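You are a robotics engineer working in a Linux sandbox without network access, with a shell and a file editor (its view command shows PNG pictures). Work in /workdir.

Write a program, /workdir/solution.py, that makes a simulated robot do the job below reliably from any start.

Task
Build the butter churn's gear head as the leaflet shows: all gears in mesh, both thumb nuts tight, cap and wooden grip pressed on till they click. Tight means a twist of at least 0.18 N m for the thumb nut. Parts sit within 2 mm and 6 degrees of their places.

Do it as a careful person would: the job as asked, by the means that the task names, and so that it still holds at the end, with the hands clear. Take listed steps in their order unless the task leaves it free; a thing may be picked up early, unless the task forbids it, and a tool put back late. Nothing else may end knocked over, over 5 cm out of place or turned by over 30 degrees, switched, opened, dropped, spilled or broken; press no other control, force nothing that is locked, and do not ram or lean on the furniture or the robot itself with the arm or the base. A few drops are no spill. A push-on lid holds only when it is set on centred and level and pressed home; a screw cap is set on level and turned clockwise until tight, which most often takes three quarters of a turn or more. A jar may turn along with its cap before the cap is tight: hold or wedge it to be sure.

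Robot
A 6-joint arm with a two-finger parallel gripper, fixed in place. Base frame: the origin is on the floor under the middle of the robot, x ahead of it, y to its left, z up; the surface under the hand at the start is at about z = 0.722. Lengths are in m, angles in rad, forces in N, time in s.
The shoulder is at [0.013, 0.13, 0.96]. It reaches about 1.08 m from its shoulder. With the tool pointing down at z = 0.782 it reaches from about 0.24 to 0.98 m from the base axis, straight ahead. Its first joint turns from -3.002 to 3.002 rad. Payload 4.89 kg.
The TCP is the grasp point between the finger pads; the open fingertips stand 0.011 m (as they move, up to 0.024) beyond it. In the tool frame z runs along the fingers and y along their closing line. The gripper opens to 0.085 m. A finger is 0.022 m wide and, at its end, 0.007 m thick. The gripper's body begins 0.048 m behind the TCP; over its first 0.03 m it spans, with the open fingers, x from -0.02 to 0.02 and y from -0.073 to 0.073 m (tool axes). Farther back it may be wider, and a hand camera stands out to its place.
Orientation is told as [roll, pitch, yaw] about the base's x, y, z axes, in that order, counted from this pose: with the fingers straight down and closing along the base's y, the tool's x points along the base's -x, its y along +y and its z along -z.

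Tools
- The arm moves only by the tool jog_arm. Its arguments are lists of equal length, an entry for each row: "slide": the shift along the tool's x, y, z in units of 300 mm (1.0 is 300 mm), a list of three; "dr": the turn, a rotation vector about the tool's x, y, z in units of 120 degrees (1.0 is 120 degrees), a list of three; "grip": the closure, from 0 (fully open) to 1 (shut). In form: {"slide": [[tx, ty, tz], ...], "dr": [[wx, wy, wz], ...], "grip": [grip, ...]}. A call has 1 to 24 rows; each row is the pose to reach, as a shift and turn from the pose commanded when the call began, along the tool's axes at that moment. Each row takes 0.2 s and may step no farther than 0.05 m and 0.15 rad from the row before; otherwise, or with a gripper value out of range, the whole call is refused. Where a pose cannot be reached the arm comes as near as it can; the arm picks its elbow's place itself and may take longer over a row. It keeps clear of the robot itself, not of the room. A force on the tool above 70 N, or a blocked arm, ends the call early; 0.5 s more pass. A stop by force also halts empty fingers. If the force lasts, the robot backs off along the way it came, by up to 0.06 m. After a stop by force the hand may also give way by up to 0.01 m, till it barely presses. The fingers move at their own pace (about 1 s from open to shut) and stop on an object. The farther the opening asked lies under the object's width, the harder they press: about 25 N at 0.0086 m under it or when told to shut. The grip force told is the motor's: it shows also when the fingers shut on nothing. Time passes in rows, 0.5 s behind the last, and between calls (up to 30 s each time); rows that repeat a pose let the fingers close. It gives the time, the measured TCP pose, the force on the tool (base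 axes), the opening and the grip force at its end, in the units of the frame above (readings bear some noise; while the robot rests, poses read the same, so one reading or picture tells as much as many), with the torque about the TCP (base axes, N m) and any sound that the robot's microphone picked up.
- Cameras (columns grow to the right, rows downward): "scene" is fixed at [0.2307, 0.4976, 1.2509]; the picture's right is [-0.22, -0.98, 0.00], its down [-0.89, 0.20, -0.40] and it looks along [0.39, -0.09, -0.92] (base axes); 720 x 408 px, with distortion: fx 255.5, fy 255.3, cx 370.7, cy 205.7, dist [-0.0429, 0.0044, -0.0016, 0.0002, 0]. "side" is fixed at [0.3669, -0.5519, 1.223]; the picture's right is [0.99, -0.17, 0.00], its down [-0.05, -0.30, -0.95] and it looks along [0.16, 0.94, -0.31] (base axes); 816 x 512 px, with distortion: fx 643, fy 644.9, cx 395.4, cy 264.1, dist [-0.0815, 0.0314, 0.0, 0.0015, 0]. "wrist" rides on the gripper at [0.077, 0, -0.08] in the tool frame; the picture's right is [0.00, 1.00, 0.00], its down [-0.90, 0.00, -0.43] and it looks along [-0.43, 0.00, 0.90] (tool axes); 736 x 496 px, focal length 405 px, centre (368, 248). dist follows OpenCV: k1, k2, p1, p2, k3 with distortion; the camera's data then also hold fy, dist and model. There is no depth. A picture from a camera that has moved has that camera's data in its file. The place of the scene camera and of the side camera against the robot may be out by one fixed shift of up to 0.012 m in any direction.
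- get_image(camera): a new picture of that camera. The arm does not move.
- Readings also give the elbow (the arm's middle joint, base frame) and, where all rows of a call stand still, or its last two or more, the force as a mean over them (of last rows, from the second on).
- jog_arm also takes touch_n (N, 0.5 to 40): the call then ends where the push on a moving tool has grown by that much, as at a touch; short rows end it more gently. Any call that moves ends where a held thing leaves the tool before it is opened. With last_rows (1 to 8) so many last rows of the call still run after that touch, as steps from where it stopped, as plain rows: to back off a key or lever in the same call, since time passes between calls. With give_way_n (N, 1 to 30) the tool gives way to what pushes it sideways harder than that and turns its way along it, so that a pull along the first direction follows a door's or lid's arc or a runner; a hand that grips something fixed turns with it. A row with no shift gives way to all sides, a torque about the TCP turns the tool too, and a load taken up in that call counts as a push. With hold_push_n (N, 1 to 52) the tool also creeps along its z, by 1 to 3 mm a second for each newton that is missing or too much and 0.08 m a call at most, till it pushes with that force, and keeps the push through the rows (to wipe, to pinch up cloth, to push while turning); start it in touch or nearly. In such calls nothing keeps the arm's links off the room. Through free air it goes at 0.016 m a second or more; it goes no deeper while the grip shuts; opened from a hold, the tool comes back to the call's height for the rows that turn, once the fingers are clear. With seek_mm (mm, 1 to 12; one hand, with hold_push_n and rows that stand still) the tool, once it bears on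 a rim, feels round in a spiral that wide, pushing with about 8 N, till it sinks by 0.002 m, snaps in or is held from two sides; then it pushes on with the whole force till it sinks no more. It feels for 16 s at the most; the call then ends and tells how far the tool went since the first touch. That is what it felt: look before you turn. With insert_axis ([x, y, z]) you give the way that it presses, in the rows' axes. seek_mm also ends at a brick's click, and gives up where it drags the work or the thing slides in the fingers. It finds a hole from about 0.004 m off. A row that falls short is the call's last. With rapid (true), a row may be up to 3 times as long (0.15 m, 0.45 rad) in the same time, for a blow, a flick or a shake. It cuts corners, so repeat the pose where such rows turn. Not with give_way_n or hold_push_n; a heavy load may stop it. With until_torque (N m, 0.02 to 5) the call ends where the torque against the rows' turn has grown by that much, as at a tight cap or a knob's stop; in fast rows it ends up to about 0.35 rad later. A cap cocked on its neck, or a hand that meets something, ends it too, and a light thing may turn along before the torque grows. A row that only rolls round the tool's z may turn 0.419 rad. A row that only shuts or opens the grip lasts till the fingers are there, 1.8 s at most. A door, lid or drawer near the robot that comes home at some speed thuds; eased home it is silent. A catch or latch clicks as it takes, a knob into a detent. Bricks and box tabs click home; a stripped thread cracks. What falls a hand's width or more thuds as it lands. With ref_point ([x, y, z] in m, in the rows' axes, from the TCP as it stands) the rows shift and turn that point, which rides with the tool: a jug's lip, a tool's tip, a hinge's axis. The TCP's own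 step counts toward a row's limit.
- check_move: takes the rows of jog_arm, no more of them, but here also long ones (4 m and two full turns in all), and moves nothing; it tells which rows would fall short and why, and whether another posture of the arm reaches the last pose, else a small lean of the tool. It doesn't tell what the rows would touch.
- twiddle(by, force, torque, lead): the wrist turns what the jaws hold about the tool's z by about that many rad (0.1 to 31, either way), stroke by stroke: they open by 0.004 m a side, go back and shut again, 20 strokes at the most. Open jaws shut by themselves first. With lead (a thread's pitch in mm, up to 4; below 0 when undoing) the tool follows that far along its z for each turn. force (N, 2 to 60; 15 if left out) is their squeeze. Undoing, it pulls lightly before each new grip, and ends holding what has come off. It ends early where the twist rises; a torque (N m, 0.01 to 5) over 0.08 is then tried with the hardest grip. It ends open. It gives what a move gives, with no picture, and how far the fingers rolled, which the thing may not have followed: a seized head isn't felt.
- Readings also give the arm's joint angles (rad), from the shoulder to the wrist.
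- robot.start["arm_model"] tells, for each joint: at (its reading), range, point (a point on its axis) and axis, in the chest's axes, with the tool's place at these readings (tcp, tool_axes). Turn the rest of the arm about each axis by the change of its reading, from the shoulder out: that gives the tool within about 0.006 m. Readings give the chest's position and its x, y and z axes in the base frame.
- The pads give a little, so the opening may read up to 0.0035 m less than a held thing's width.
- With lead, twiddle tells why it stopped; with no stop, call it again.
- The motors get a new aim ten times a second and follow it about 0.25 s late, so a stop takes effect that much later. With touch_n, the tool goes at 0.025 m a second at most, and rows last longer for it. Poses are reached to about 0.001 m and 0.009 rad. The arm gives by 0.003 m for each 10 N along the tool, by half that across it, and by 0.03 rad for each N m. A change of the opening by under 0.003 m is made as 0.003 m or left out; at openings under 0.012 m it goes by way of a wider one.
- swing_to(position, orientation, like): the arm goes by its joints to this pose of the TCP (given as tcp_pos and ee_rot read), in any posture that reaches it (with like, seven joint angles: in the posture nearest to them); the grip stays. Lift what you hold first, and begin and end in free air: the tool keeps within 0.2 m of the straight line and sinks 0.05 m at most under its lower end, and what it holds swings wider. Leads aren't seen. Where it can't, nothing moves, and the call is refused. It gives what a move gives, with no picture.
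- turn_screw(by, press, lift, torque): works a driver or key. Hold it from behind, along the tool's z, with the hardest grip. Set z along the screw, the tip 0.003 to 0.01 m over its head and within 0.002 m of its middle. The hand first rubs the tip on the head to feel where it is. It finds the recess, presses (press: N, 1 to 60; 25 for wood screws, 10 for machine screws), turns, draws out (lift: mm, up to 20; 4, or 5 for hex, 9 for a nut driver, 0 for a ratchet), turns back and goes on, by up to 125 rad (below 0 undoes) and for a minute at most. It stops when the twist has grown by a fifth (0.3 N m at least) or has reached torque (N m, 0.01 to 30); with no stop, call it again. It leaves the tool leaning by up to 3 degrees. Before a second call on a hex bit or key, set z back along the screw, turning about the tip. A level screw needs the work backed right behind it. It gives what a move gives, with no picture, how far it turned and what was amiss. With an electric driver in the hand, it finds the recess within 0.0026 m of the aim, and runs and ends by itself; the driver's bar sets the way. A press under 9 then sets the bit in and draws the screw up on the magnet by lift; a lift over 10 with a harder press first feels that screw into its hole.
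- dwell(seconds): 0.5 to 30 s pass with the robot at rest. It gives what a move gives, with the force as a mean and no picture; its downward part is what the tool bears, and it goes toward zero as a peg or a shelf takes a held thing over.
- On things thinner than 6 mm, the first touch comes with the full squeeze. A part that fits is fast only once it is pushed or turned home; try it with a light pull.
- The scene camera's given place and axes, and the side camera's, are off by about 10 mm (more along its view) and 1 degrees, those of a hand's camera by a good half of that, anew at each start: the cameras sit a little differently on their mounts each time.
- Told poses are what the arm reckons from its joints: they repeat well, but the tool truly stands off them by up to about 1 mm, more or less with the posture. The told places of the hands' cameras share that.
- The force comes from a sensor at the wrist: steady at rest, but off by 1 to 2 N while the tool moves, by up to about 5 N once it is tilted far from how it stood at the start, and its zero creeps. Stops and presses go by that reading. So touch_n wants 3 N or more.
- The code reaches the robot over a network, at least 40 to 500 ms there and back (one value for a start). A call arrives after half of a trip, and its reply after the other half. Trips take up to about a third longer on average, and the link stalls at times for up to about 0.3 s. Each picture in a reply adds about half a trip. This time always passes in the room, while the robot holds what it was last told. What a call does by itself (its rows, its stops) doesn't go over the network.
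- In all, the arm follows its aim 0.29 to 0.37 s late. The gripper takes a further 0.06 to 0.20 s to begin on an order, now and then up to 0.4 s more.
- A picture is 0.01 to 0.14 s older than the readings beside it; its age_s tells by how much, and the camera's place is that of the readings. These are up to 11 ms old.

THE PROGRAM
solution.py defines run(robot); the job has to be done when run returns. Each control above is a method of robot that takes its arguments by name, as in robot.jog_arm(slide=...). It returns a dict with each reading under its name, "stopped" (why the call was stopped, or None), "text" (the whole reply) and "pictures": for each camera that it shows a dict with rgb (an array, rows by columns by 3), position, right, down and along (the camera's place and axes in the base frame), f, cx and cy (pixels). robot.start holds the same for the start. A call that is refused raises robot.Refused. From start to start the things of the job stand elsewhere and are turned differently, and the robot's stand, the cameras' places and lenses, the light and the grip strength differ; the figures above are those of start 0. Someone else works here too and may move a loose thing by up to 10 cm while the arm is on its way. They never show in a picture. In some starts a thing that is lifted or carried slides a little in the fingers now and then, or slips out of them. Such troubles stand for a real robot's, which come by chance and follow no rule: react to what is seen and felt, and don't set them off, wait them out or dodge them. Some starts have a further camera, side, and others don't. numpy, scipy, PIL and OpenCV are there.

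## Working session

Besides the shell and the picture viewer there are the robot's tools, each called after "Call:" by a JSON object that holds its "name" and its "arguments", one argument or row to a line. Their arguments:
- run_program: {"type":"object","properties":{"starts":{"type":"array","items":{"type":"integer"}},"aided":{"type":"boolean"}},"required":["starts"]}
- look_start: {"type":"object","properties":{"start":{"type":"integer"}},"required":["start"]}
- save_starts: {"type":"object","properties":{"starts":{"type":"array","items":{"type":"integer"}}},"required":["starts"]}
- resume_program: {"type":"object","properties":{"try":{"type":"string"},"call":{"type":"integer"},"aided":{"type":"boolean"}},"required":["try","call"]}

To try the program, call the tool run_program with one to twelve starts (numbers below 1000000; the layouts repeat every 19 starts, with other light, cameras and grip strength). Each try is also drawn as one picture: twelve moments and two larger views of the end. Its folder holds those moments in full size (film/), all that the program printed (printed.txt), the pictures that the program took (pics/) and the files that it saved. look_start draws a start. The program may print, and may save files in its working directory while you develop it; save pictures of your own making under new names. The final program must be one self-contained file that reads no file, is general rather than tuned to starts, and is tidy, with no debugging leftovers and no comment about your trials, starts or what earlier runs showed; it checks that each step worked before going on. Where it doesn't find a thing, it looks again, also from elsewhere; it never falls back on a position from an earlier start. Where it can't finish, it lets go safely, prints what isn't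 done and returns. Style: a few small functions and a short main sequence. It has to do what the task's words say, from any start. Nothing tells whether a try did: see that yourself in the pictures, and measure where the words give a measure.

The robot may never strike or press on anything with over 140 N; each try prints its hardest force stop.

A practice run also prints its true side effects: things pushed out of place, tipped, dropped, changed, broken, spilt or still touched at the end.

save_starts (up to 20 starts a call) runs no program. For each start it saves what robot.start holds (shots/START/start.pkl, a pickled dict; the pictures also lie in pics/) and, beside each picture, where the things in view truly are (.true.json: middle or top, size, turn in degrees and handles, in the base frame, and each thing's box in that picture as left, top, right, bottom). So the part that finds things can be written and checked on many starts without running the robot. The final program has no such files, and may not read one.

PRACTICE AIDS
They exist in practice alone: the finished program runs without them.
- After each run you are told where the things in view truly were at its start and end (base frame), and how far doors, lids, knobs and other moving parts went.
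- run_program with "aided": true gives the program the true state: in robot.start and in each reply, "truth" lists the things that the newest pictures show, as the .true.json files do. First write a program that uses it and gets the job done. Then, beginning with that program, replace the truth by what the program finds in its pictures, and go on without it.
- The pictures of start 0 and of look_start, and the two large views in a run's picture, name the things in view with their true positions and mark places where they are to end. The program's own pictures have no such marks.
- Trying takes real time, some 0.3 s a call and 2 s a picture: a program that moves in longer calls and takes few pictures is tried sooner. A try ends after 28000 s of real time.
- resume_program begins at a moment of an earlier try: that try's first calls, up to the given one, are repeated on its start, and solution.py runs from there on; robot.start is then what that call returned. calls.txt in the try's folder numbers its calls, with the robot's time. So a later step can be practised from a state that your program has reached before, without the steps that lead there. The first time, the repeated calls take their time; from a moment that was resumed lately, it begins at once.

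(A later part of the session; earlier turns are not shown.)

```bash
cd /workdir && cat src/e_bench.py src/f_parts.py
```

```text
# ---------------------------------------------------------------- the bench

class Bench:
    """What is known of the board, the case and the loose parts, and safe ways of moving among them."""

    def __init__(self, arm):
        self.arm, self.board, self.case, self.held = arm, None, None, None
        self.parts, self.fitted = [], []    # the poses of the fitted parts count from the case
        self.grey = np.full(3, 128.0)

    def rebuild(self):
        """Makes the fitted parts a part of the case's shape."""
        self.case.kind = Kind(CASE.name, Group([Thing(CASE, np.eye(4)), *self.fitted]))

    def missing(self):
        """The kinds of the parts whose whereabouts are not known."""
        return list((Counter(KIT) - Counter(part.kind for part in self.parts + self.fitted)).elements())

    @property
    def leaflet(self):
        return Thing(LEAFLET, self.board.pose @ LEAFLET_ON_BOARD)

    def floor(self, points):
        """The height of the table, the board or the case under each point."""
        height = np.full(points.shape[:-1], TABLE)
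        for thing in filter(None, (self.board, self.case)):
            local = apply(inv(thing.pose), points)
            for middle, half in thing.kind.shape.boxes:
                over = (abs(local[..., :2] - middle[:2]) < half[:2]).all(-1)
                height = np.maximum(height, over * (points[..., 2] - local[..., 2] + middle[2] + half[2]))
        return height

    def settle(self, thing):
        """Lowers or lifts the thing till it rests on the floor."""
        skin = apply(thing.pose, thing.kind.shape.skin)
        thing.pose = frame(Z * (self.floor(skin) - skin[:, 2]).max()) @ thing.pose
        return thing

    def scene(self, without=None, near=None):
        """Everything that the hand must keep clear of."""
        parts = [part for part in self.parts if part is not without
                 and (near is None or np.linalg.norm(part.middle - near) < 120 + part.kind.size[0] / 2)]
        return Group([self.board, self.leaflet, *filter(None, [self.case]), *parts])

    def room(self, tools, scene):
        """The least clearance of the hand as it is now, with what it holds, at these poses."""
        room = clearances(tools, hand_shape(round(self.arm.opening)), scene).min()
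        for tool in tools if self.held and room > 0 else ():
            pose, shape = self.held.pose_at(tool), self.held.kind.shape
            room = min(room, shape.distance(apply(inv(pose), scene.skin)).min())
        return room

    def travel(self, goal):
        """Goes to the goal by the lowest way that is clear, and well above anything loose."""
        start, scene = self.arm.aim, self.scene()
        margin = min(14, self.room([start], scene) - 1, self.room([goal], scene) - 1)
        low = max(start[2, 3], goal[2, 3])
        if np.linalg.norm((goal - start)[:2, 3]) > 30:
            hanging = apply(self.held.pose_at(start), self.held.kind.shape.skin)[:, 2].min() if self.held else np.inf
            low = max(low, TABLE + 78 + max(26, start[2, 3] - hanging))
        for height in np.arange(low, max(low, 1080) + 1, 25):
            stops = [start, raised(start, height), raised(goal, height), goal]
            if self.room(sum((self.arm.path(a, b, 15) for a, b in zip(stops, stops[1:])), []), scene) >= margin:
                return self.arm.go(*stops[1:])
        raise Trouble("there is no clear way")

    def prepare(self, view):
        """Hides the leaflet's drawings from searches and takes the board's colour as the view's grey."""
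        pixels = view.ignore(self.leaflet).project(apply(self.board.pose, grid(span(460, 8), span(250, 8), [9])))[None]
        colours = view.sample(view.rgb, pixels)[view.sample(view.ignored, pixels) == 0]
        if len(colours) > 40:
            self.grey = np.median(colours[np.ptp(colours, axis=1) < 0.35 * colours.max(1) + 1], axis=0)
        view.grey = self.grey
        return view

    def look(self):
        return self.prepare(self.arm.look())

    def look_at(self, target, distance, yaw=0.0, pitch=0.0):
        """Looks at the target from about that distance; at yaw zero the camera is on the robot's side."""
        heading, scene = heading_of(target), self.scene()
        options = grid(span(1.5, 0.3), span(0.6, 0.15), np.arange(0, 200, 40))
        for more_yaw, more_pitch, farther in sorted(options, key=lambda option: abs(option) @ (1, 2.1, 0.01)):
            tool = self.arm.viewpoint(target, heading + yaw + more_yaw, pitch + more_pitch, distance + farther)
            if tool[2, 3] > TABLE + 95 and self.room([tool], scene) > 18:
                self.travel(tool)
                return self.look()
        raise Trouble("there is no place to look from")


def clearances(tools, hand, scene):
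    """How far the hand and the wrist stay from the scene at each pose; below zero out of reach."""
    corners = np.array([apply(tool, hand.corners) for tool in tools])
    room = np.minimum(scene.distance(corners), corners[..., 2] - TABLE).min(1)
    for k in np.flatnonzero(room > 0):
        if not reachable(tools[k]):
            room[k] = -1
            continue
        local, joints = apply(inv(tools[k]), scene.skin), posture(tools[k])[2]
        near = local[(local[:, 2] < 50) & (abs(local[:, :2]) < 130).all(1)]
        wrist = min(joints[:, 2].min() - TABLE - 20, cdist(joints, scene.skin).min()) - 62
        room[k] = min(room[k], wrist, hand.distance(near).min(initial=25))
    return room


def raised(tool, height):
    """The tool's pose lifted to that height, and drawn in as far as the arm's reach demands."""
    tool = frame(Z * (height - tool[2, 3])) @ tool
    while posture(tool)[0] > FULL_STRETCH and np.hypot(*tool[:2, 3]) > 400:
        tool = frame(-5 * unit(tool[:3, 3] * (1, 1, 0))) @ tool
    return tool


def overlook(arm, heading):
    arm.move(raised(arm.aim, 1130), spin(np.clip(heading, -1.8, 1.8)) @ frame((540, 0, 1130), tool_axes(0, -0.15)))
    return arm.look()


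def find_grey(views):
    points = level_grid((0, 0), 1500, 6, TABLE + 5)
    plan = top_view(views, [np.clip((0.55 - view.warmth()) / 0.3, -0.5, 0.5) for view in views], points)
    return next(rectangles(plan, points, (470, 260)))


def find_board(bench):
    """Looks round from high up for the grey board on the wooden table."""
    start, views = heading_of(bench.arm.pose[:3, 3]), []
    bench.arm.set_opening(WIDE_OPEN)
    for change in (0, -0.8, 0.8, -1.6, 1.6):
        views.append(overlook(bench.arm, start + change))
        fit, pose = find_grey(views)
        if fit > 0.15:
            views += [overlook(bench.arm, heading_of(pose[:3, 3]) + side) for side in (0.4, 0, -0.4)]
            fit, pose = find_grey(views)
        if fit > 0.42:
            bench.board = Thing(BOARD, frame(-5 * Z) @ pose @ spin(np.pi * (pose[:2, 1] @ pose[:2, 3] < 0)))
            refine([bench.board], views, [LEVEL * 8], (8, 5, 3, 2))
            return [bench.prepare(view) for view in views]
    raise Trouble("the work board is not in sight")


def find_blue(views, centre, reach, step):
    """The case's pose from its blue plate alone; its two ends are not told apart."""
    points = level_grid(centre, reach, step, TABLE + 9 + PLATE)
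    plan = top_view(views, [np.clip((-0.1 - view.warmth()) / 0.2, 0, 1) for view in views], points)
    fit, pose = next(rectangles(plan, points, (125, 52)))
    if fit < 0.25:
        raise Trouble("the case is not in sight")
    return frame(-PLATE * Z) @ pose


def match_each(case, views, turns):
    """Copies of the case, each matched to one view alone, and their mean support."""
    copies = [Thing(case.kind, case.pose) for _ in views]
    scores = [slide(copy, [view], grid(span(12, 0.75), span(12, 0.75), [0]), turns) for copy, view in zip(copies, views)]
    for copy, view in zip(copies, views):
        refine([copy], [view], [[2, 2, 2, 0.02, 0.02, 0.02]], (2, 1.5))
    return np.mean(scores), copies


def reconcile(case, copies, pads, views):
    """Moves the case and the camera so that they agree with what each single view showed."""
    camera, marks = views[0].camera, np.array([(x, 0, z) for x, top in PIN_TOPS.items() for z in (PLATE, top)])
    camera_pose, case_pose, pad_marks = camera.pose, case.pose, pads.kind.shape.points[::8]

    def pixels(poses, pad_pose):
        return np.vstack([views[0].project(apply(views[0].tool @ pad_pose, pad_marks)),
                          *(view.project(apply(pose, marks)) for pose, view in zip(poses, views))])

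    def misfit(step):
        camera.pose, case.pose = nudge(camera_pose, step[:6]), nudge(case_pose, step[6:])
        return np.r_[(pixels([case.pose] * len(views), np.eye(4)) - seen).ravel(), 30 * step[3:6]]

    seen = pixels([copy.pose for copy in copies], pads.pose)
    misfit(least_squares(misfit, np.zeros(12), loss="soft_l1", x_scale=[1, 1, 1, 0.01, 0.01, 0.01] * 2).x)
    pads.pose = np.eye(4)


def calibrate(case, views):
    """Finds the camera's true place on the hand, and the case, from the finger pads and the case's pins."""
    camera, pads = views[0].camera, Thing(Kind("pads", pad_shape(views[0].opening)), np.eye(4), True)
    sight = unit(11 * X + 5 * Z - camera.pose[:3, 3])
    slide(pads, views[::2], grid(span(14, 0.6), span(14, 0.6), span(24, 3)) @ [Y, np.cross(Y, sight), sight])
    refine([pads], views, [[3] * 3 + [1e-4] * 3])
    camera.pose, pads.pose = inv(pads.pose) @ camera.pose, np.eye(4)
    plate, turns = find_blue(views, case.middle, 180, 2), [spin(yaw) for yaw in span(0.03, 0.015)]
    ends = [match_each(Thing(CASE, plate @ spin(end)), views, turns) for end in (0, np.pi)]
    copies = max(ends, key=lambda end: end[0])[1]
    case.pose = copies[0].pose
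    reconcile(case, copies, pads, views)
    refine([case, pads], views, [[5, 5, 5, 0.02, 0.02, 0.03], [0.4] * 3 + [0.002] * 3], (3, 2, 2, 1.5, 1.5),
           camera_doubt=[6, 6, 6, 0.01, 0.01, 0.01])
    return np.median([support(case, [view]) for view in views])


def find_case(bench, views):
    """Finds the case and walks round it, till the camera is calibrated on it."""
    stations = np.array([(-2.0, 0.2, 240, 30), (-1.1, -0.25, 300, -30), (-0.2, 0.25, 220, 0),
                         (0.7, -0.3, 300, 40), (1.6, 0.1, 250, -40), (2.3, 0.25, 330, 0)])
    for change in (0, 0.4, -0.4):
        bench.case = Thing(CASE, find_blue(views, bench.board.middle, 600, 4))
        bench.arm.set_opening(60)
        close = [bench.look_at(apply(bench.case.pose, np.array([x, 0, 45])), distance, yaw + change, pitch)
                 for yaw, pitch, distance, x in stations]
        if calibrate(bench.case, close) > 0.4:
            return
        bench.arm.camera.pose = bench.arm.camera.told
        views = [bench.prepare(overlook(bench.arm, heading_of(bench.board.middle) + side)) for side in (0.3, -0.3)]
    raise Trouble("the case's pins cannot be made out")


def survey(bench, yaw=0.0):
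    """Pictures of the whole front of the board, where the parts lie."""
    bench.arm.set_opening(WIDE_OPEN)
    spots = [(x, -255, 9) for x in span(450, 150)] + [(-x, -50, 9) for x in span(400, 200)]
    views = [bench.look_at(spot, 310, yaw, -0.1) for spot in apply(bench.board.pose, np.array(spots))]
    slide(bench.board, views, grid(span(16, 1), span(16, 1), [0]), [spin(angle) for angle in span(0.02, 0.005)])
    refine([bench.board], views, [LEVEL * 2], (2, 1.5))
    return views


def close_views(bench, point, pitch=-0.2):
    """Two close pictures of the point, from the left and from the right."""
    side = np.sign(wrap(lean_and_yaw(bench.arm.aim)[1] - heading_of(point))) or 1
    return [bench.look_at(point, 200, yaw * side, pitch) for yaw in (0.8, -0.8)]


# ---------------------------------------------------------------- finding the parts

def likeness(colours, kind):
    """How well colours suit the kind, from 0 to 1."""
    spread = np.array([0.4, 0.07, 0.07]) + 0.2 * np.linalg.norm(kind.colour[1:]) * np.array([0.8, 1, 1.2])
    misfit = (((colours - kind.colour) / spread) ** 2).sum(-1)
    if kind in (NUT, DOUBLE):
        misfit = np.minimum(misfit, (((colours - GLINT_OF_BRASS) / (0.5, 0.07, 0.15)) ** 2).sum(-1) + 0.5)
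    return np.exp(-0.5 * misfit).astype(np.float32)


def has_colour(part, views):
    skin = 0.7 * apply(part.pose, part.kind.shape.skin) + 0.3 * part.middle
    colours = [np.median(view.sample(view.colours, view.project(skin)[None])[0], axis=0) for view in views]
    return likeness(np.array(colours), part.kind).max() > 0.1


def sure_support(kind):
    """The support at which such a part is surely there."""
    return 0.38 if kind.teeth else 0.62


def attitudes(kind, level):
    """The ways that a part may stand, or else lean, lie or stand on its head."""
    if kind.ways == 2:
        rolls = (0,) if level else (-np.pi / 2, -0.4, 0.4, np.pi / 2, np.pi)
        return [spin(end + yaw) @ spin(roll, X) for end, yaw, roll in grid((0, np.pi), span(0.04 + 0.08 * (kind is CRANK), 0.03), rolls)]
    if level:
        return phases(kind)
    tilts = [(0.3, 8), (0.6, 10), (0.9, 12), (1.25, 16), (1.55, 20), (1.9, 16), (2.4, 10), (np.pi, 1)]
    return [spin(yaw) @ spin(tilt, Y) for tilt, count in tilts[:5 if kind in TUBES else None] for yaw in circle(count)]


def phases(kind):
    """Turns about the bore that show the teeth in every position."""
    return [spin(yaw) for yaw in (circle(28) / 4 if kind is DRIVE else circle(4) / kind.teeth if kind.teeth else [0])]


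def polish(bench, part, views):
    """Fits the part's pose in full, and stands it level if it nearly is. Returns the support."""
    turning = 0.2 if part.kind.ways or part.kind.teeth else 1e-4
    slide(part, views, grid(span(2, 1), span(2, 1), span(2, 2)), phases(part.kind))
    refine([part], views, [[3, 3, 3, 0.2, 0.2, turning]], (3, 2, 2, 1.5))
    level = bench.settle(Thing(part.kind, part.pose @ frame(axes=turn(swing(Z, part.pose[2, :3])))))
    if part.tilt < 0.15 and abs(level.pose[2, 3] - part.pose[2, 3]) < 4:
        refine([level], views, [[3, 3, 1, 0.005, 0.005, turning]], (2, 1.5))
        if support(level, views) > 0.94 * support(part, views):
            part.pose = level.pose
    return support(part, views)[0]


def best_fit(bench, kind, spot, views, level):
    """The best backed pose of such a part near the spot, with its support."""
    reach = max(9, kind.size.max() / (8 if kind.ways == 2 else 3) * (kind.teeth == 0))
    flat = np.ptp(bench.floor(spot[:3, 3] + grid(span(24, 8), span(24, 8), [0]))) == 0
    shifts = grid(span(reach, 1.5), span(9 if kind.ways == 2 else reach, 1.5), [0] if flat else [-8, -4, 0]) @ spot[:3, :3].T
    trials = [bench.settle(Thing(kind, spot @ way @ frame(-kind.middle))) for way in attitudes(kind, level)]
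    scores = [slide(trial, views, shifts) for trial in trials]
    fits = [(polish(bench, trials[k], views), trials[k]) for k in np.argsort(scores)[-(2 if level else 4):]]
    return max(fits, key=lambda fit: fit[0])


def views_of(point, views, count=3):
    """The nearest views that show the point and its surroundings."""
    patch = point + grid((-12, 0, 12), (-12, 0, 12), [0])
    showing = [view for view in views if view.shows(view.project(patch)).mean() > 0.7]
    return sorted(showing, key=lambda view: np.linalg.norm(view.pose[:3, 3] - point))[:count]


def spots(bench, kind, views, points, busy):
    """Places whose look and size suit the kind, best first."""
    if kind is BRIDGE:
        rim = abs((abs(apply(inv(bench.board.pose), points)[..., :2]) - (470, 260)).max(2)) < 16
        plan = np.minimum(top_view(views, [view.energy * (view.warmth() < 0.4) for view in views], points + 4 * Z), 0.45)
        return rectangles(-plan * (busy > 0) * ~rim, points, (114, 14))
    plan = likeness(top_view(views, [view.colours for view in views], points), kind) * (busy > 0)
    plan += 0.5 * top_view(views, [likeness(view.colours, kind) for view in views], points)
    if kind is CRANK:
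        return rectangles(plan * (busy > 0), points, (55, 10.5))
    return rectangles(plan * (busy + 0.15 * (busy > 0) * (kind is not PINION)), points, np.full(2, 0.42 * kind.size[0]), [0])


def identify(bench, kind, spot, views):
    """The part of that kind at the spot and how sure that is, 1 being quite sure; 0 if none is there."""
    sure = sure_support(kind)
    score, part = best_fit(bench, kind, spot, views, True)
    if score < sure or kind is GRIP or kind.ways != 2 and np.ptp(bench.floor(apply(part.pose, kind.shape.skin))) > 0:
        score, part = max((score, part), best_fit(bench, kind, spot, views, False), key=lambda fit: fit[0] - 0.02 * fit[1].tilt)
    if DEBUG is not None: DEBUG.append((kind.name,0,spot[:3,3],score,part,has_colour(part,views)))
    return score / sure * (score > 0.65 * sure and has_colour(part, views)), part


def search(bench, kind, count, views, points, busy):
    """Up to that many parts of the kind that the views show."""
    found = []
    for _, (contrast, spot) in zip(range(count + 5), spots(bench, kind, views, points, busy)):
        near = views_of(spot[:3, 3], views)
        if sum(score > 1 for score, _ in found) >= count or contrast < 0.005:
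            break
        score, part = identify(bench, kind, spot, near) if len(near) > 1 else (0, None)
        if score and not any(overlap(part, other) for other in bench.parts):
            same = [fit for fit in found if overlap(part, fit[1])]
            found = [fit for fit in found if fit not in same] + [max([(score, part), *same], key=lambda fit: fit[0])]
    return [part for _, part in sorted(found, key=lambda fit: -fit[0])[:count]]


def overlap(part, other):
    return other.kind.shape.distance(apply(inv(other.pose), part.middle[None])).min() < 3


def scan(bench, views, centre, reach):
    """Adds the missing parts that the views show within reach of the centre."""
    points = level_grid(centre, reach, 2, TABLE + 20)
    on_table = (abs(apply(inv(bench.board.pose), points)[..., :2] + (0, 130)) < (540, 270)).all(2)
    busy = top_view(views, [view.busyness() for view in views], points) * on_table
    for kind, count in Counter(bench.missing()).items():
        for view, thing in product(views, [bench.case, *bench.parts]):
            view.ignore(thing)
        bench.parts += search(bench, kind, count, views, points, busy)


def recheck(bench, views):
    """Measures the known parts that the views show anew, and forgets those that are gone."""
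    for part in list(bench.parts):
        near = views_of(part.middle, views)
        if len(near) > 1:
            seen = Thing(part.kind, part.pose)
            if polish(bench, seen, near) > 0.8 * sure_support(part.kind) and has_colour(seen, near):
                part.pose = seen.pose
            else:
                bench.parts.remove(part)


def locate(bench, kind):
    """A loose part of the kind, with close pictures that show it where it lies now."""
    for attempt in range(6):
        if not any(part.kind is kind for part in bench.parts):
            views = survey(bench, (0, 0.5, -0.5)[attempt % 3])
            recheck(bench, views)
            scan(bench, views, apply(bench.board.pose, -110 * Y), 600)
        known = [part for part in bench.parts if part.kind is kind]
        if known:
            part = min(known, key=lambda part: np.linalg.norm(part.middle - bench.case.middle))
            bench.arm.set_opening(WIDE_OPEN)
            views = close_views(bench, part.middle)
            bench.parts.remove(part)
            recheck(bench, views)
            spot = frame(part.middle, turn(Z * heading_of(part.pose[:3, 0]) * (kind.ways == 2)))
            score, seen = identify(bench, kind, spot, views)
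            if score:
                bench.parts.append(seen)
            if bench.missing():
                scan(bench, views, part.middle, 160)
            if score:
                return seen, views
    raise Trouble(f"the {kind.name} is nowhere to be seen")


DEBUG=None
```

```bash
cd /workdir && cat src/g_grasp.py src/h_work.py; cat dev/log.py dev/hooks.py
```

```text
# ---------------------------------------------------------------- choosing a grasp

@cache
def holds(kind):
    """Ways to hold the kind, best first: a cost, the end, the lean, the shift aside and the fingertips' bite."""
    table = grid((0, np.pi)[:1 + (kind.ways == 2)], span(2.4, 0.1), span(9, 3), np.arange(17))
    _, lean, aside, bite = table.T[..., None]
    band = np.arange(*kind.band, 0.5) + 0.25 - np.mean(kind.band)
    on_pad = (abs(band * np.sin(lean) + aside) < 10) & (abs(band * np.cos(lean) + bite - 18) < 17.5)
    contact = 0.5 * on_pad.sum(1, keepdims=True)
    cost = abs(lean) + 0.15 * np.maximum(min(12, contact.max()) - contact, 0) + 0.06 * abs(aside) + 0.03 * abs(bite - 9)
    table = np.c_[cost, table][contact[:, 0] >= 4.5]
    return table[np.argsort(table[:, 0])]


def hold_pose(kind, end, lean, aside, bite):
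    """The tool's pose in the part's frame."""
    centre = frame((kind.middle[0] * (kind is CRANK), 0, np.mean(kind.band)))
    return centre @ spin(end) @ spin(lean, Y) @ frame((aside, 0, finger_length(kind.width) - bite), DOWN)


def alike(part):
    """The poses that the part might as well have, since it is the same all round or at both ends."""
    kind, pose = part.kind, part.pose
    if kind.ways:
        return [pose @ spin(angle) for angle in circle(4 if kind is DRIVE else 1)]
    ends = [pose, pose @ frame(Z * kind.size[2]) @ spin(np.pi, Y)][:1 + (kind in TUBES)]
    return [end @ spin(heading_of(end[2, :3]) * (part.tilt > 0.05) + angle) for end in ends for angle in circle(24)]


def easiest(options, hold, hand, scene):
    """Of the part's poses, each with a cost, the one where the hold is easiest: the whole cost and the tool's pose."""
    options = [(cost, pose @ hold) for cost, pose in options if (pose @ hold)[2, 2] < -0.48]
    rooms = clearances([tool for _, tool in options], hand, scene) if options else []
    rated = [(cost + 2 * angle_between(tool[:3, 2], -Z) ** 2 + 0.15 * abs(posture(tool)[1]) + 0.3 * max(3 - room, 0), tool)
             for (cost, tool), room in zip(options, rooms) if room > 1 and in_easy_reach(tool, hand, scene)]
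    return min(rated, key=lambda option: option[0], default=(np.inf, None))


def in_easy_reach(tool, hand, scene):
    """Whether the hand can come in along its fingers and go straight up again."""
    return posture(tool)[0] < FULL_STRETCH - 4 and clearances([backed(tool, 60), frame(60 * Z) @ tool], hand, scene).min() > 1


def backed(tool, distance):
    return tool @ frame(-distance * Z)


def plan(bench, part, goals, most_lean=np.pi):
    """The tool's poses for taking the part and for setting it at one of the goals; None if no hold suits both."""
    kind, starts = part.kind, [(0, pose) for pose in alike(part)]
    hand = hand_shape(round(kind.width + 3), 4)
    here, there = bench.scene(part, part.middle), bench.scene(part, goals[0][1][:3, 3])
    best, limit = None, np.inf
    for cost, *way in holds(kind)[abs(holds(kind)[:, 2]) <= most_lean]:
        if cost > limit:
            break
        hold = hold_pose(kind, *way)
        if min(hand.distance(apply(inv(hold), kind.shape.skin)).min(), kind.shape.distance(apply(hold, hand.corners)).min()) > 1:
            taking, start = easiest(starts, hold, hand, here)
            setting, end = easiest(goals, hold, hand, there) if cost + taking < limit else (np.inf, None)
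            if cost + taking + setting < limit:
                best, limit = (start, end), cost + taking + setting - 0.25
    return best
# ---------------------------------------------------------------- handling a part

def reach_for(bench, part, tool, views=()):
    """Brings the open fingers round the part, after a last look at it. Returns the hold."""
    arm, kind, hold = bench.arm, part.kind, inv(part.pose) @ tool
    bench.travel(backed(tool, 60))
    arm.set_opening(max(kind.width + 11, 50))
    view = bench.look()
    shifted = Thing(kind, part.pose)
    if slide(shifted, [view], grid(span(8, 0.5), span(8, 0.5), [0])) < 0.55 * sure_support(kind):
        raise Trouble(f"the {kind.name} is not where it was")
    if np.linalg.norm(shifted.middle - part.middle) > 2.5:
        part.pose, views = shifted.pose, ()
    refine([part], [view, *views], [[2, 2, 0.7, 0.01, 0.01, 0.02]], (2, 1.5))
    refine([part], [view], [[1, 1, 0.1, 0.002, 0.002, 0.01]], (2, 1.5))
    arm.set_opening(kind.width + 11)
    tool = part.pose @ hold
    arm.go(backed(tool, 30))
    if not arm.move(tool, step=5, touch_n=6):
        short = between(arm.pose, tool)[2]
        arm.move(backed(arm.pose, 1.2 if short < 3 else 40))
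        if short >= 3:
            raise Trouble(f"the fingers met something beside the {kind.name}")
    return hold


def take(bench, part, tool, views=()):
    """Grips the loose part and lifts it."""
    arm, hold = bench.arm, reach_for(bench, part, tool, views)
    arm.set_opening(0)
    if abs(arm.opening - part.kind.width + 0.5) > 3:
        let_go(bench, arm.opening)
        raise Trouble(f"the fingers missed the {part.kind.name}")
    bench.parts.remove(part)
    bench.held = Thing(part.kind, frame(between(arm.pose, part.pose @ hold)[:3] * (1, 0, 1)) @ inv(hold), True)
    arm.go(frame(20 * Z) @ arm.aim, frame(60 * Z) @ arm.aim, step=15)


def let_go(bench, width):
    """Opens the fingers a little and draws them back."""
    arm, bench.held = bench.arm, None
    arm.set_opening(width + 10)
    arm.move(backed(arm.aim, 25), backed(arm.aim, 60), step=15)


def measure_hold(bench, view):
    """Finds how the held part sits in the fingers now."""
    held = bench.held
    if bench.arm.opening < held.kind.width - 4:
        bench.held = None
        raise Trouble(f"the {held.kind.name} has slipped out")
    refine([held], [view], [[1, 1, 1, 0.02, 0.02, 0.01 + 0.1 * (held.kind.teeth > 0)]])


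def measure_case(bench, views, doubt=(1, 1, 0.5, 0.002, 0.002, 0.005)):
    """Follows the case, which creeps as it is worked on."""
    others = [bench.held] if bench.held else []
    refine([bench.case], views, [doubt], (3, 2, 1.5, 1.5), others)
    return support(bench.case, views, others=others)[0]


# ---------------------------------------------------------------- the steps

@dataclass(eq=False)
class Step:
    kind: Kind
    x: float              # along the case
    z: float              # above its plate
    rest: float = 0       # how far above its seat the part rests till it is screwed or pressed home
    fastened: bool = False

    def seat(self, bench):
        """The part's place, counted from the case."""
        hosts = {part.kind: part.pose for part in bench.fitted}
        if self.kind is GRIP:
            return hosts[CRANK] @ frame((CRANK_ARM, 0, 11.7))
        yaw = wrap(heading_of(hosts[DRIVE][:3, 0]), np.pi / 2) if self.kind is CRANK else 0
        return frame((self.x, 0, PLATE + self.z), turn(Z * yaw))

    @property
    def lead(self):
        """How far above its seat the part meets the top of its pin."""
        return 23.3 if self.kind is GRIP else PIN_TOPS[AXLE if self.kind is BRIDGE else self.x] - PLATE - self.z


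def seat_goals(bench, step):
    """Poses in which the part may be let go on its pin, each with a cost."""
    seat, turns = bench.case.pose @ step.seat(bench), circle({0: 24, 2: 1, 4: 4}[step.kind.ways])
    drops = [drop for drop in (0, 4, 8) if drop == 0 or step.kind in TUBES and drop < step.lead - 5]
    return [(0.12 * drop + 0.3 * abs(np.sin(angle)) * (step.kind is not GRIP), seat @ frame(Z * (step.rest + drop)) @ spin(angle))
            for drop in drops for angle in turns]


def thread_on(bench, step, goal):
    """Slides the held part down its pin to the goal, which counts from the case, and lets go."""
    arm, held, seat = bench.arm, bench.held, step.seat(bench)
    lead = step.lead - apply(inv(seat), apply(goal, held.kind.shape.skin))[:, 2].min()

    def tool(height, twist=0.0):
        return bench.case.pose @ seat @ frame(Z * height, turn(Z * twist)) @ inv(seat) @ goal @ inv(held.pose)

    def height():
        return (arm.pose - tool(0))[:3, 3] @ (bench.case.pose @ seat)[:3, 2]

    for gap in (45, 9):
        bench.travel(tool(lead + gap))
        view = bench.look()
        measure_hold(bench, view)
        measure_case(bench, [view])
    arm.go(tool(lead + 4))
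    for _ in range(3):
        if arm.move(tool(0), step=1.5, touch_n=7) or height() < 2:
            break
        now = height()
        if now > lead - 4 or not step.kind.teeth:
            down = arm.aim[:3, :3].T @ -(bench.case.pose @ seat)[:3, 2]
            arm.follow([arm.aim] * 4, hold_push_n=9, seek_mm=4, insert_axis=down.tolist())
        else:
            arm.follow([tool(now, twist) for twist in (0.05, 0.1, 0.15, 0.2, 0.1, 0, -0.1, -0.2, -0.1, 0)])
    if height() > lead - 4:
        raise Trouble(f"the {step.kind.name} does not find its pin")
    let_go(bench, step.kind.width)


def fit(bench, step):
    """Fetches a part and puts it on its pin."""
    part, views = locate(bench, step.kind)
    grasp = plan(bench, part, seat_goals(bench, step), 1.15)
    if not grasp:
        raise Trouble(f"the {step.kind.name} cannot be gripped as it lies")
    goal = inv(bench.case.pose) @ grasp[1] @ inv(grasp[0]) @ part.pose
    take(bench, part, grasp[0], views)
    thread_on(bench, step, goal)


def inspect(bench, step):
    """Looks at the step's pin. Returns the part on it, counted from the case, or None."""
    kind, seat = step.kind, step.seat(bench)
    bench.arm.set_opening(WIDE_OPEN)
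    views = close_views(bench, apply(bench.case.pose @ seat, kind.middle), -0.35)
    part = Thing(kind, bench.case.pose @ seat)
    turns = [spin(yaw) @ spin(droop, Y) for yaw, droop in grid(span(0.6, 0.025), (0, 0.05, 0.09))] if kind is CRANK else phases(kind)
    slide(part, views, grid(span(1, 1), span(1, 1), np.arange(-1, step.lead)) @ part.pose[:3, :3].T, turns, [bench.case])
    refine([bench.case], views, [[1, 1, 0.5, 0.003, 0.003, 0.005]], (3, 2, 1.5, 1.5), [part])
    refine([part], views, [[1, 1, 2, 0.05, 0.05, 0.05 if kind.ways or kind.teeth else 1e-4]], (2, 1.5, 1.5), [bench.case])
    for gear in (fitted for fitted in bench.fitted if fitted.kind.teeth):
        seen = gear.moved(bench.case.pose)
        slide(seen, views, np.zeros((1, 3)), phases(gear.kind), [part])
        gear.pose = inv(bench.case.pose) @ seen.pose
    bench.rebuild()
    if support(part, views, others=[bench.case]) > 0.65 * sure_support(kind) and has_colour(part, views):
        return part.moved(inv(bench.case.pose))
    return None


def straddle(bench, part):
    """Brings the open fingers round a part that is on its pin, with the tool along the pin."""
    grasp = plan(bench, part, [(0, pose) for pose in alike(part)], 0.01)
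    if not grasp:
        raise Trouble(f"there is no room for the fingers at the {part.kind.name}")
    reach_for(bench, part, grasp[0])


def tighten(bench, step, nut):
    """Turns the thumb nut down till the wrist feels the torque."""
    arm = bench.arm
    straddle(bench, nut)
    for _ in range(8):
        arm.read(arm.robot.twiddle(by=12.5, lead=1.0, torque=TIGHT, force=15))
        arm.aim = arm.pose
        step.fastened = "rose to the torque" in (arm.reply["stopped"] or "")
        if step.fastened:
            break
    let_go(bench, NUT.width)


def press(bench, step, part):
    """Pushes the part home with the shut fingertips, harder and harder till it clicks."""
    arm, top = bench.arm, part.pose @ frame(Z * part.kind.size[2])
    options = [(0, top @ spin(angle)) for angle in circle(24)]
    _, tool = easiest(options, frame(Z * (finger_length(0) + 4), DOWN), hand_shape(0), bench.scene())
    if tool is None:
        raise Trouble(f"there is no room to press the {part.kind.name}")
    arm.set_opening(0)
    bench.travel(backed(tool, 8))
    arm.move(backed(tool, -step.lead), step=1.5, touch_n=5)
    clicks = arm.clicks
    for force in (12, 22, 32, 42, 52):
        arm.follow([arm.aim] * 8, hold_push_n=force)
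        if arm.clicks > clicks:
            step.fastened = True
            break
    arm.move(backed(arm.aim, 10), backed(arm.aim, 50), step=10)


def swing_crank(bench, step, crank):
    """Turns the crank till it points along the bridge."""
    arm, axle = bench.arm, bench.case.pose @ frame(X * AXLE)
    yaw = heading_of((inv(axle) @ crank.pose)[:3, 0])
    straddle(bench, crank)
    arm.set_opening(0)
    arm.follow([axle @ spin(-yaw * k) @ inv(axle) @ arm.aim for k in np.r_[np.linspace(0, 1, 12), 1]])
    let_go(bench, CRANK.width)


def fault(bench, step, part):
    """What is still amiss with the part on its pin, if anything."""
    height = (inv(step.seat(bench)) @ part.pose)[2, 3]
    if height > step.rest + 2.5:
        return "sits too high"
    if step.rest and not (step.fastened and height < 1.5):
        return "is not fast"
    if step.kind is CRANK and abs(heading_of(part.pose[:3, 0])) > 0.05:
        return "points aside"
    return None


def install(bench, step):
    """Works at the step till pictures show the part at its place."""
    part = None
    for _ in range(8):
        try:
            if part is None:
                step.fastened = False
                fit(bench, step)
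            else:
                {NUT: tighten, CRANK: swing_crank}.get(step.kind, press)(bench, step, part.moved(bench.case.pose))
        except Trouble as trouble:
            print(f"Trying again: {trouble}.")
            if bench.held:
                raise
        part = inspect(bench, step)
        amiss = fault(bench, step, part) if part else "is not on its pin"
        if not amiss:
            bench.fitted.append(part)
            return bench.rebuild()
        if amiss == "sits too high":
            bench.parts.append(part.moved(bench.case.pose))
            part = None
    raise Trouble(f"the {step.kind.name} {amiss}")


TIGHT = 0.25


def run(robot):
    bench = Bench(Arm(robot))
    steps = [Step(BUSH, AXLE, 0), Step(PINION, PIN_4, 0), Step(PINION, PIN_5, 0), Step(DOUBLE, PIN_3, 0),
             Step(DRIVE, AXLE, 11), Step(PILLAR, STUD_A, 0), Step(PILLAR, STUD_B, 0), Step(COLLAR, PIN_4, 17),
             Step(COLLAR, PIN_5, 17), Step(BRIDGE, 0, 32), Step(NUT, STUD_A, 38, 6), Step(NUT, STUD_B, 38, 6),
             Step(CRANK, AXLE, 55), Step(CAP, AXLE, 69.5, 0.8), Step(GRIP, AXLE + CRANK_ARM, 66.7, 1)]
    try:
        find_case(bench, find_board(bench))
        for step in steps:
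            install(bench, step)
    except Trouble as trouble:
        print(f"Not done: {trouble}.")

# ======== dev log
_LOG=[]
def log(*a):
    with open('log.txt','a') as f: f.write('%6.1f '%STATE.get('t',0)+' '.join(str(x) for x in a).replace('np.float64','')+'\n')
def _tr(kind,c):
    m=[t for t in STATE.get('truth') or [] if t['name']==kind.name]
    if not m: return ''
    t=min(m,key=lambda t:np.linalg.norm(1000*np.array(t['centre'])-c)); return 'ERR %s truetilt %d yaw %d'%(np.round(c-1000*np.array(t['centre']),1),t['tilt'],t['yaw'])
def _desc(th,tool=None):
    p=th.pose_at(tool); c=apply(p,th.kind.middle); return '%s %s tilt %.1f yaw %.0f %s'%(th.kind.name,np.round(c,1),np.degrees(angle_between(p[:3,2],Z)),np.degrees(heading_of(p[:3,0])),_tr(th.kind,c))
_read=Arm.read
def _read2(self,r):
    _read(self,r); STATE['t']=r['time']; STATE['n']=STATE.get('n',-1)+1
    if r.get('stopped') or r.get('heard'): log('   STOP call',STATE['n']+STATE.get('calls',0),(r['stopped'] or '')[:110],r.get('heard') or '','p',self.pose[:3,3],'F',np.array(r['ft_force']),'w %.1f'%self.opening)
Arm.read=_read2
def _wrap(name,after,before=None):
    f=globals()[name]
    def g(*a,**k):
        st=before(*a,**k) if before else None
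        try: r=f(*a,**k)
        except Trouble as e:
            if not getattr(e,'seen',0): log('TROUBLE in',name,e); e.seen=1
            raise
        after(st,r,*a,**k); return r
    globals()[name]=g
_deg=np.array([1,1,1,57.3,57.3,57.3])
def _store(bench,step):
    _pk.dump(dict(board=bench.board.pose,case=bench.case.pose,cam=bench.arm.camera.pose,told=bench.arm.camera.told,parts=[(p.kind.name,p.pose) for p in bench.parts],fitted=[(p.kind.name,p.pose) for p in bench.fitted],aim=bench.arm.aim,closure=bench.arm.closure,grey=bench.grey),open('state_%d.pkl'%(STATE['n']+STATE.get('calls',0)),'wb'))
    log('=====',step.kind.name,step.x,'call',STATE['n']+STATE.get('calls',0),'shot',len(SHOTS),'cpu %.0f'%_time.process_time())
_wrap('install',lambda *a:save_shots(),_store)
_wrap('find_case',lambda st,r,b,v:log('case',_desc(b.case),between(b.arm.camera.told,b.arm.camera.pose)*_deg))
_wrap('survey',lambda st,r,b,*a:log('survey shot',len(SHOTS)))
_wrap('scan',lambda st,r,b,*a:log('scan missing',[k.name for k in st],'->',[k.name for k in b.missing()]) if len(st)<15 or b.missing() else None,lambda b,*a:b.missing())
_wrap('locate',lambda st,r,b,k:log('located',_desc(r[0]),'s %.2f'%support(*r)[0],'shot',len(SHOTS)))
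_wrap('plan',lambda st,r,b,part,*a:log('plan',r and [round(np.degrees(angle_between(t[:3,2],-Z))) for t in r],r and 'tip %s'%apply(inv(part.pose)@r[0],Z*finger_length(part.kind.width))))
_wrap('reach_for',lambda st,r,b,part,*a:log('reached',between(st,part.pose)*_deg,_desc(part)),lambda b,part,*a:part.pose)
_wrap('take',lambda st,r,b,*a:log('took w %.1f'%b.arm.opening,'F',np.array(b.arm.reply['ft_force'])))
_wrap('measure_hold',lambda st,r,b,v:log(' hold',between(st,b.held.pose)*_deg,'s %.2f'%support(b.held,[v])[0],_desc(b.held,v.tool),'shot',len(SHOTS)),lambda b,v:b.held.pose)
_wrap('measure_case',lambda st,r,b,*a:log(' case',between(st,b.case.pose)*_deg,'s %.2f'%r,_tr(CASE,apply(b.case.pose,CASE.middle))),lambda b,*a:b.case.pose)
_wrap('let_go',lambda *a:None,lambda b,w:log('let go F',np.array(b.arm.reply['ft_force']),'p',b.arm.pose[:3,3]))
_wrap('inspect',lambda st,r,b,step:log('inspect',r and between(step.seat(b),r.pose)*_deg,r and _desc(r.moved(b.case.pose)),'s %.2f'%STATE['sup'],'case',between(st,b.case.pose)*_deg,'shot',len(SHOTS)),lambda b,s:b.case.pose)
for _n in ('thread_on','tighten','press','swing_crank','fit'): _wrap(_n,lambda *a:None)
_support=support
def support(*a,**k):
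    r=_support(*a,**k); STATE['sup']=r[0]; return r
_run=run
def run(robot):
    t0=_time.time()
    try: _run(robot)
    finally: save_shots(); log('end real %.0f cpu %.0f'%(_time.time()-t0,_time.process_time()))


# ======== dev hooks
import pickle as _pk, time as _time
np.set_printoptions(precision=2,suppress=True,linewidth=200)
SHOTS=[]; STATE={}
_look=Arm.look
def _look2(self):
    reply=self.robot.get_image(camera="wrist"); STATE['truth']=reply.get('truth'); STATE['calls']=STATE.get('calls',0)+1
    v=View(reply["pictures"]["wrist"]["rgb"], self.camera, self.pose, self.opening)
    SHOTS.append(dict(rgb=cv2.imencode('.png',v.rgb)[1],tool=v.tool,opening=v.opening,cam=self.camera.pose.copy(),told=self.camera.told,truth=reply.get('truth'),t=self.reply['time'],tag=STATE.get('tag')))
    return v
Arm.look=_look2
def save_shots(): _pk.dump(SHOTS,open('shots.pkl','wb'))
def tell(arm,label):
    r=arm.reply; print('%6.1f'%r['time'],label,'p',arm.pose[:3,3],'F',arm.force,'M',np.array(r['moment']),'w %.1f'%arm.opening,'g',r['grasp_force'],'|',(r['stopped'] or '')[:60],{k:v for k,v in r.items() if k not in ('stopped','text','time','tcp_pos','ee_rot','ft_force','moment','gripper_width','grasp_force','joint angles','elbow',"joints allow a turn about the tool's z of",'pictures','truth','chest position','chest axes') and not k.startswith('stopped in')} or '')
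KINDS={k.name:k for k in (CASE,BUSH,COLLAR,PILLAR,PINION,DOUBLE,DRIVE,BRIDGE,NUT,CRANK,CAP,GRIP)}
def true_things(start):
    import glob,json
    th={}
    for f in glob.glob(f'/workdir/shots/{start%19}/pics/*.true.json'):
        for t in json.load(open(f))['things']: th[(t['name'],tuple(t['centre']))]=t
    return [from_truth(th[k]) for k in sorted(th)]
def from_truth(t):
    k=KINDS[t['name']]; R=turn(Z*np.radians(t['yaw']))
    if t['tilt']>3: R=(R@turn(-Y*np.radians(t['tilt'])) if t['tilt']>60 else turn(unit(np.array([1.,-1,0]))*np.radians(t['tilt']))@R)
    mid=(k.shape.skin.min(0)+k.shape.skin.max(0))/2
    return Thing(k,frame(1000*np.array(t['centre'])-R@mid,R))
```

```bash
cd /workdir; ls; ls runs | tail -8; ls runs/021_start7; tail -50 runs/021_start7/log.txt
```

```text
build
dev
ev
lib_all.py
pics
py
runs
shots
solution.py
src
start0
tools_list.py
019_start23
019_start28
019_start29
019_start30
020_start7
020_start8
021_start7
021_start8
calls.txt
film
film.png
log.txt
pics
printed.txt
shots.pkl
solution.py
state_101.pkl
state_128.pkl
state_155.pkl
state_183.pkl
state_210.pkl
state_22.pkl
state_237.pkl
state_263.pkl
state_289.pkl
state_317.pkl
state_360.pkl
state_403.pkl
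state_429.pkl
state_466.pkl
state_75.pkl
1078.5 located crank [270.8 716.3 748.7] tilt 0.0 yaw -125 ERR [ 0.8 -0.7 -0.3] truetilt 0 yaw -125 s 0.61 shot 114
1078.5 plan [0, 1] tip [38.85  0.    1.25]
1091.4 reached [-0.   -0.15  0.02  0.13  0.03  0.05] crank [270.7 716.4 748.7] tilt 0.1 yaw -125 ERR [ 0.7 -0.6 -0.3] truetilt 0 yaw -125
1094.9 took w 15.9 F [ 0.3 -0.1 -2.1]
1098.6  hold [-0.02  0.1   0.24 -0.12  0.2   0.01] s 0.71 crank [519.4 416.6 892.2] tilt 1.3 yaw -158 ERR [ 0.4 -0.4  0.2] truetilt 1 yaw -158 shot 116
1098.6  case [ 0.13  0.48  0.09 -0.    0.    0.  ] s 0.42 ERR [ 0.8 -1.2  0.5] truetilt 1 yaw -158
1100.6  hold [ 0.07 -0.07  0.07 -0.09 -0.03  0.02] s 0.73 crank [519.6 417.1 855.9] tilt 1.3 yaw -158 ERR [ 0.6 -0.9 -0.1] truetilt 1 yaw -158 shot 117
1100.6  case [-0.08 -0.08  0.15  0.02 -0.   -0.01] s 0.45 ERR [ 0.8 -1.1  0.6] truetilt 1 yaw -158
1106.8 let go F [-0.2 -0.2 -1.1] p [519.7 417.4 831.3]
1119.3 inspect [-0.15  0.24  1.75  0.44  5.77  0.07] crank [519.3 417.  821.2] tilt 6.9 yaw -158 ERR [ 0.3 -1.   0.2] truetilt 7 yaw -158 s 0.60 case [-0.27 -0.13 -0.34 -0.01 -0.04  0.01] shot 119
1119.3 ===== axle cap -52.9 call 429 shot 119 cpu 92
1131.2 located axle cap [721.1 429.  740.2] tilt 0.0 yaw -90 ERR [ 0.1 -1.   1.2] truetilt 0 yaw -69 s 0.92 shot 121
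1131.2 plan [0, 1] tip [-0.    0.    2.25]
1142.5 reached [-0.29  0.04  0.08 -0.1   0.02 -0.  ] axle cap [721.1 429.3 740.3] tilt 0.1 yaw -90 ERR [ 0.1 -0.7  1.3] truetilt 0 yaw -69
1145.8 took w 21.6 F [-0.2 -0.3 -0.9]
1148.5  hold [ 0.3  -0.26  0.01 -0.09  0.03 -0.  ] s 0.68 axle cap [555.1 431.4 883.3] tilt 0.9 yaw -98 ERR [ 0.1 -0.6  1.3] truetilt 1 yaw -78 shot 123
1148.5  case [ 0.2   0.1   0.04  0.01 -0.01  0.02] s 0.58 ERR [ 0.9 -1.   0.3] truetilt 1 yaw -158
1150.5  hold [ 0.04 -0.15  0.1  -0.02 -0.02 -0.  ] s 0.62 axle cap [555.6 431.7 847. ] tilt 0.8 yaw -98 ERR [ 0.6 -1.3  1. ] truetilt 1 yaw -78 shot 124
1150.5  case [-0.14 -0.    0.03 -0.   -0.03  0.04] s 0.58 ERR [ 1.1 -1.   0.4] truetilt 1 yaw -158
1154.4 let go F [-0.1 -0.3  2.6] p [555.9 431.9 849.1]
1166.7 inspect [-0.12  0.03  1.45  0.03 -0.02  0.04] axle cap [556.5 431.8 831.5] tilt 1.1 yaw -158 ERR [ 0.5 -1.2  0.5] truetilt 1 yaw -78 s 0.91 case [ 0.09  0.27  0.24  0.06  0.03 -0.04] shot 126
1176.6    STOP call 458 stopped in row 12: the force on the tool changed by as much as was asked; the commanded pose now lies on the r  p [556.1 431.5 863.3] F [-0.2 -0.1  0.5] w 0.0
1181.1    STOP call 460  snap p [556.1 432.6 861.9] F [-4.7 -0.1 21. ] w 0.0
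1192.7 inspect [ 0.03  0.    0.4  -0.02  0.05 -0.06] axle cap [556.4 432.1 830. ] tilt 1.2 yaw -158 ERR [ 0.4 -0.9  1. ] truetilt 1 yaw -78 s 0.91 case [-0.2  -0.27 -0.43 -0.01  0.04  0.06] shot 128
1192.7 ===== wooden grip 29.1 call 466 shot 128 cpu 97
1203.2 scan missing ['wooden grip'] -> ['wooden grip']
1237.0 survey shot 142
1237.0 scan missing ['wooden grip'] -> ['wooden grip']
1276.5 survey shot 154
1276.5 scan missing ['wooden grip'] -> ['wooden grip']
1316.5 survey shot 166
1316.5 scan missing ['wooden grip'] -> []
1334.7 located wooden grip [132.1 579.4 734.9] tilt 86.9 yaw 108 ERR [ 0.1 -0.6 -0.1] truetilt 86 yaw -159 s 0.68 shot 168
1334.7 plan [41, 39] tip [ 3.59  0.   37.02]
1373.4 reached [ 0.41 -0.19  0.05  0.09 -0.02  0.  ] wooden grip [132.3 579.5 734.5] tilt 86.8 yaw 108 ERR [ 0.3 -0.5 -0.5] truetilt 86 yaw -159
1376.7 took w 26.4 F [ 1.5  0.9 -4.6]
1383.0  hold [-0.09 -0.17 -0.    0.2  -0.11 -0.  ] s 0.24 wooden grip [468.9 397.7 903.8] tilt 6.8 yaw -158 ERR [-0.1 -0.3  0.8] truetilt 6 yaw -41 shot 170
1383.0  case [ 0.73 -0.26 -0.05  0.   -0.01 -0.04] s 0.60 ERR [ 0.4 -1.   0.1] truetilt 1 yaw -158
1384.9  hold [-0.19 -0.13 -0.01  0.16 -0.24 -0.  ] s 0.26 wooden grip [472.5 399.3 867.5] tilt 6.8 yaw -158 ERR [-0.5  0.3  0.5] truetilt 7 yaw -41 shot 171
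1384.9  case [-0.15  0.11  0.14 -0.   -0.02 -0.01] s 0.55 ERR [ 0.6 -1.   0.3] truetilt 1 yaw -158
1390.8 let go F [ 0.5  0.4 -0.2] p [485.8 403.6 868.2]
1404.1 inspect [ 0.3   0.17  2.02 -0.06 -0.49 -0.02] wooden grip [477.  400.  837.8] tilt 6.4 yaw -158 ERR [-0.  -0.  -0.2] truetilt 6 yaw -41 s 0.78 case [-0.61 -0.17 -0.27 -0.04  0.04  0.02] shot 173
1413.7    STOP call 577 stopped in row 13: the force on the tool changed by as much as was asked; the commanded pose now lies on the r  p [472.3 398.5 886.8] F [-1.   0.1  1.4] w 0.0
1416.0    STOP call 578  snap, pop p [470.8 398.  881.8] F [-7.6 -2.9  9.4] w 0.0
1420.3    STOP call 580  snap p [467.6 396.7 928.6] F [-0.2 -0.1 -0.8] w 85.3
1427.8 inspect [-0.09  0.36  1.83  0.11 -1.13  0.03] wooden grip [477.5 399.9 837.7] tilt 5.8 yaw -158 ERR [ 0.5 -1.1  0.7] truetilt 6 yaw -41 s 0.77 case [ 0.3   0.13  0.03 -0.03 -0.04 -0.03] shot 175
1437.0    STOP call 587 stopped in row 11: the force on the tool changed by as much as was asked; the commanded pose now lies on the r  p [473.5 398.7 886.4] F [-0.3 -0.2  1. ] w 0.0
1441.5    STOP call 589  pop p [473.5 399.  877.7] F [-12.5  -5.1  19. ] w 0.0
1460.4 inspect [ 0.02  1.58 -0.2   0.73  1.41  0.06] wooden grip [477.6 398.8 835.7] tilt 8.4 yaw -158 ERR [ 0.6 -1.2  0.7] truetilt 9 yaw -40 s 0.75 case [-0.83  0.12  0.2   0.01  0.08 -0.07] shot 177
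1460.4 end real 2512 cpu 164
```

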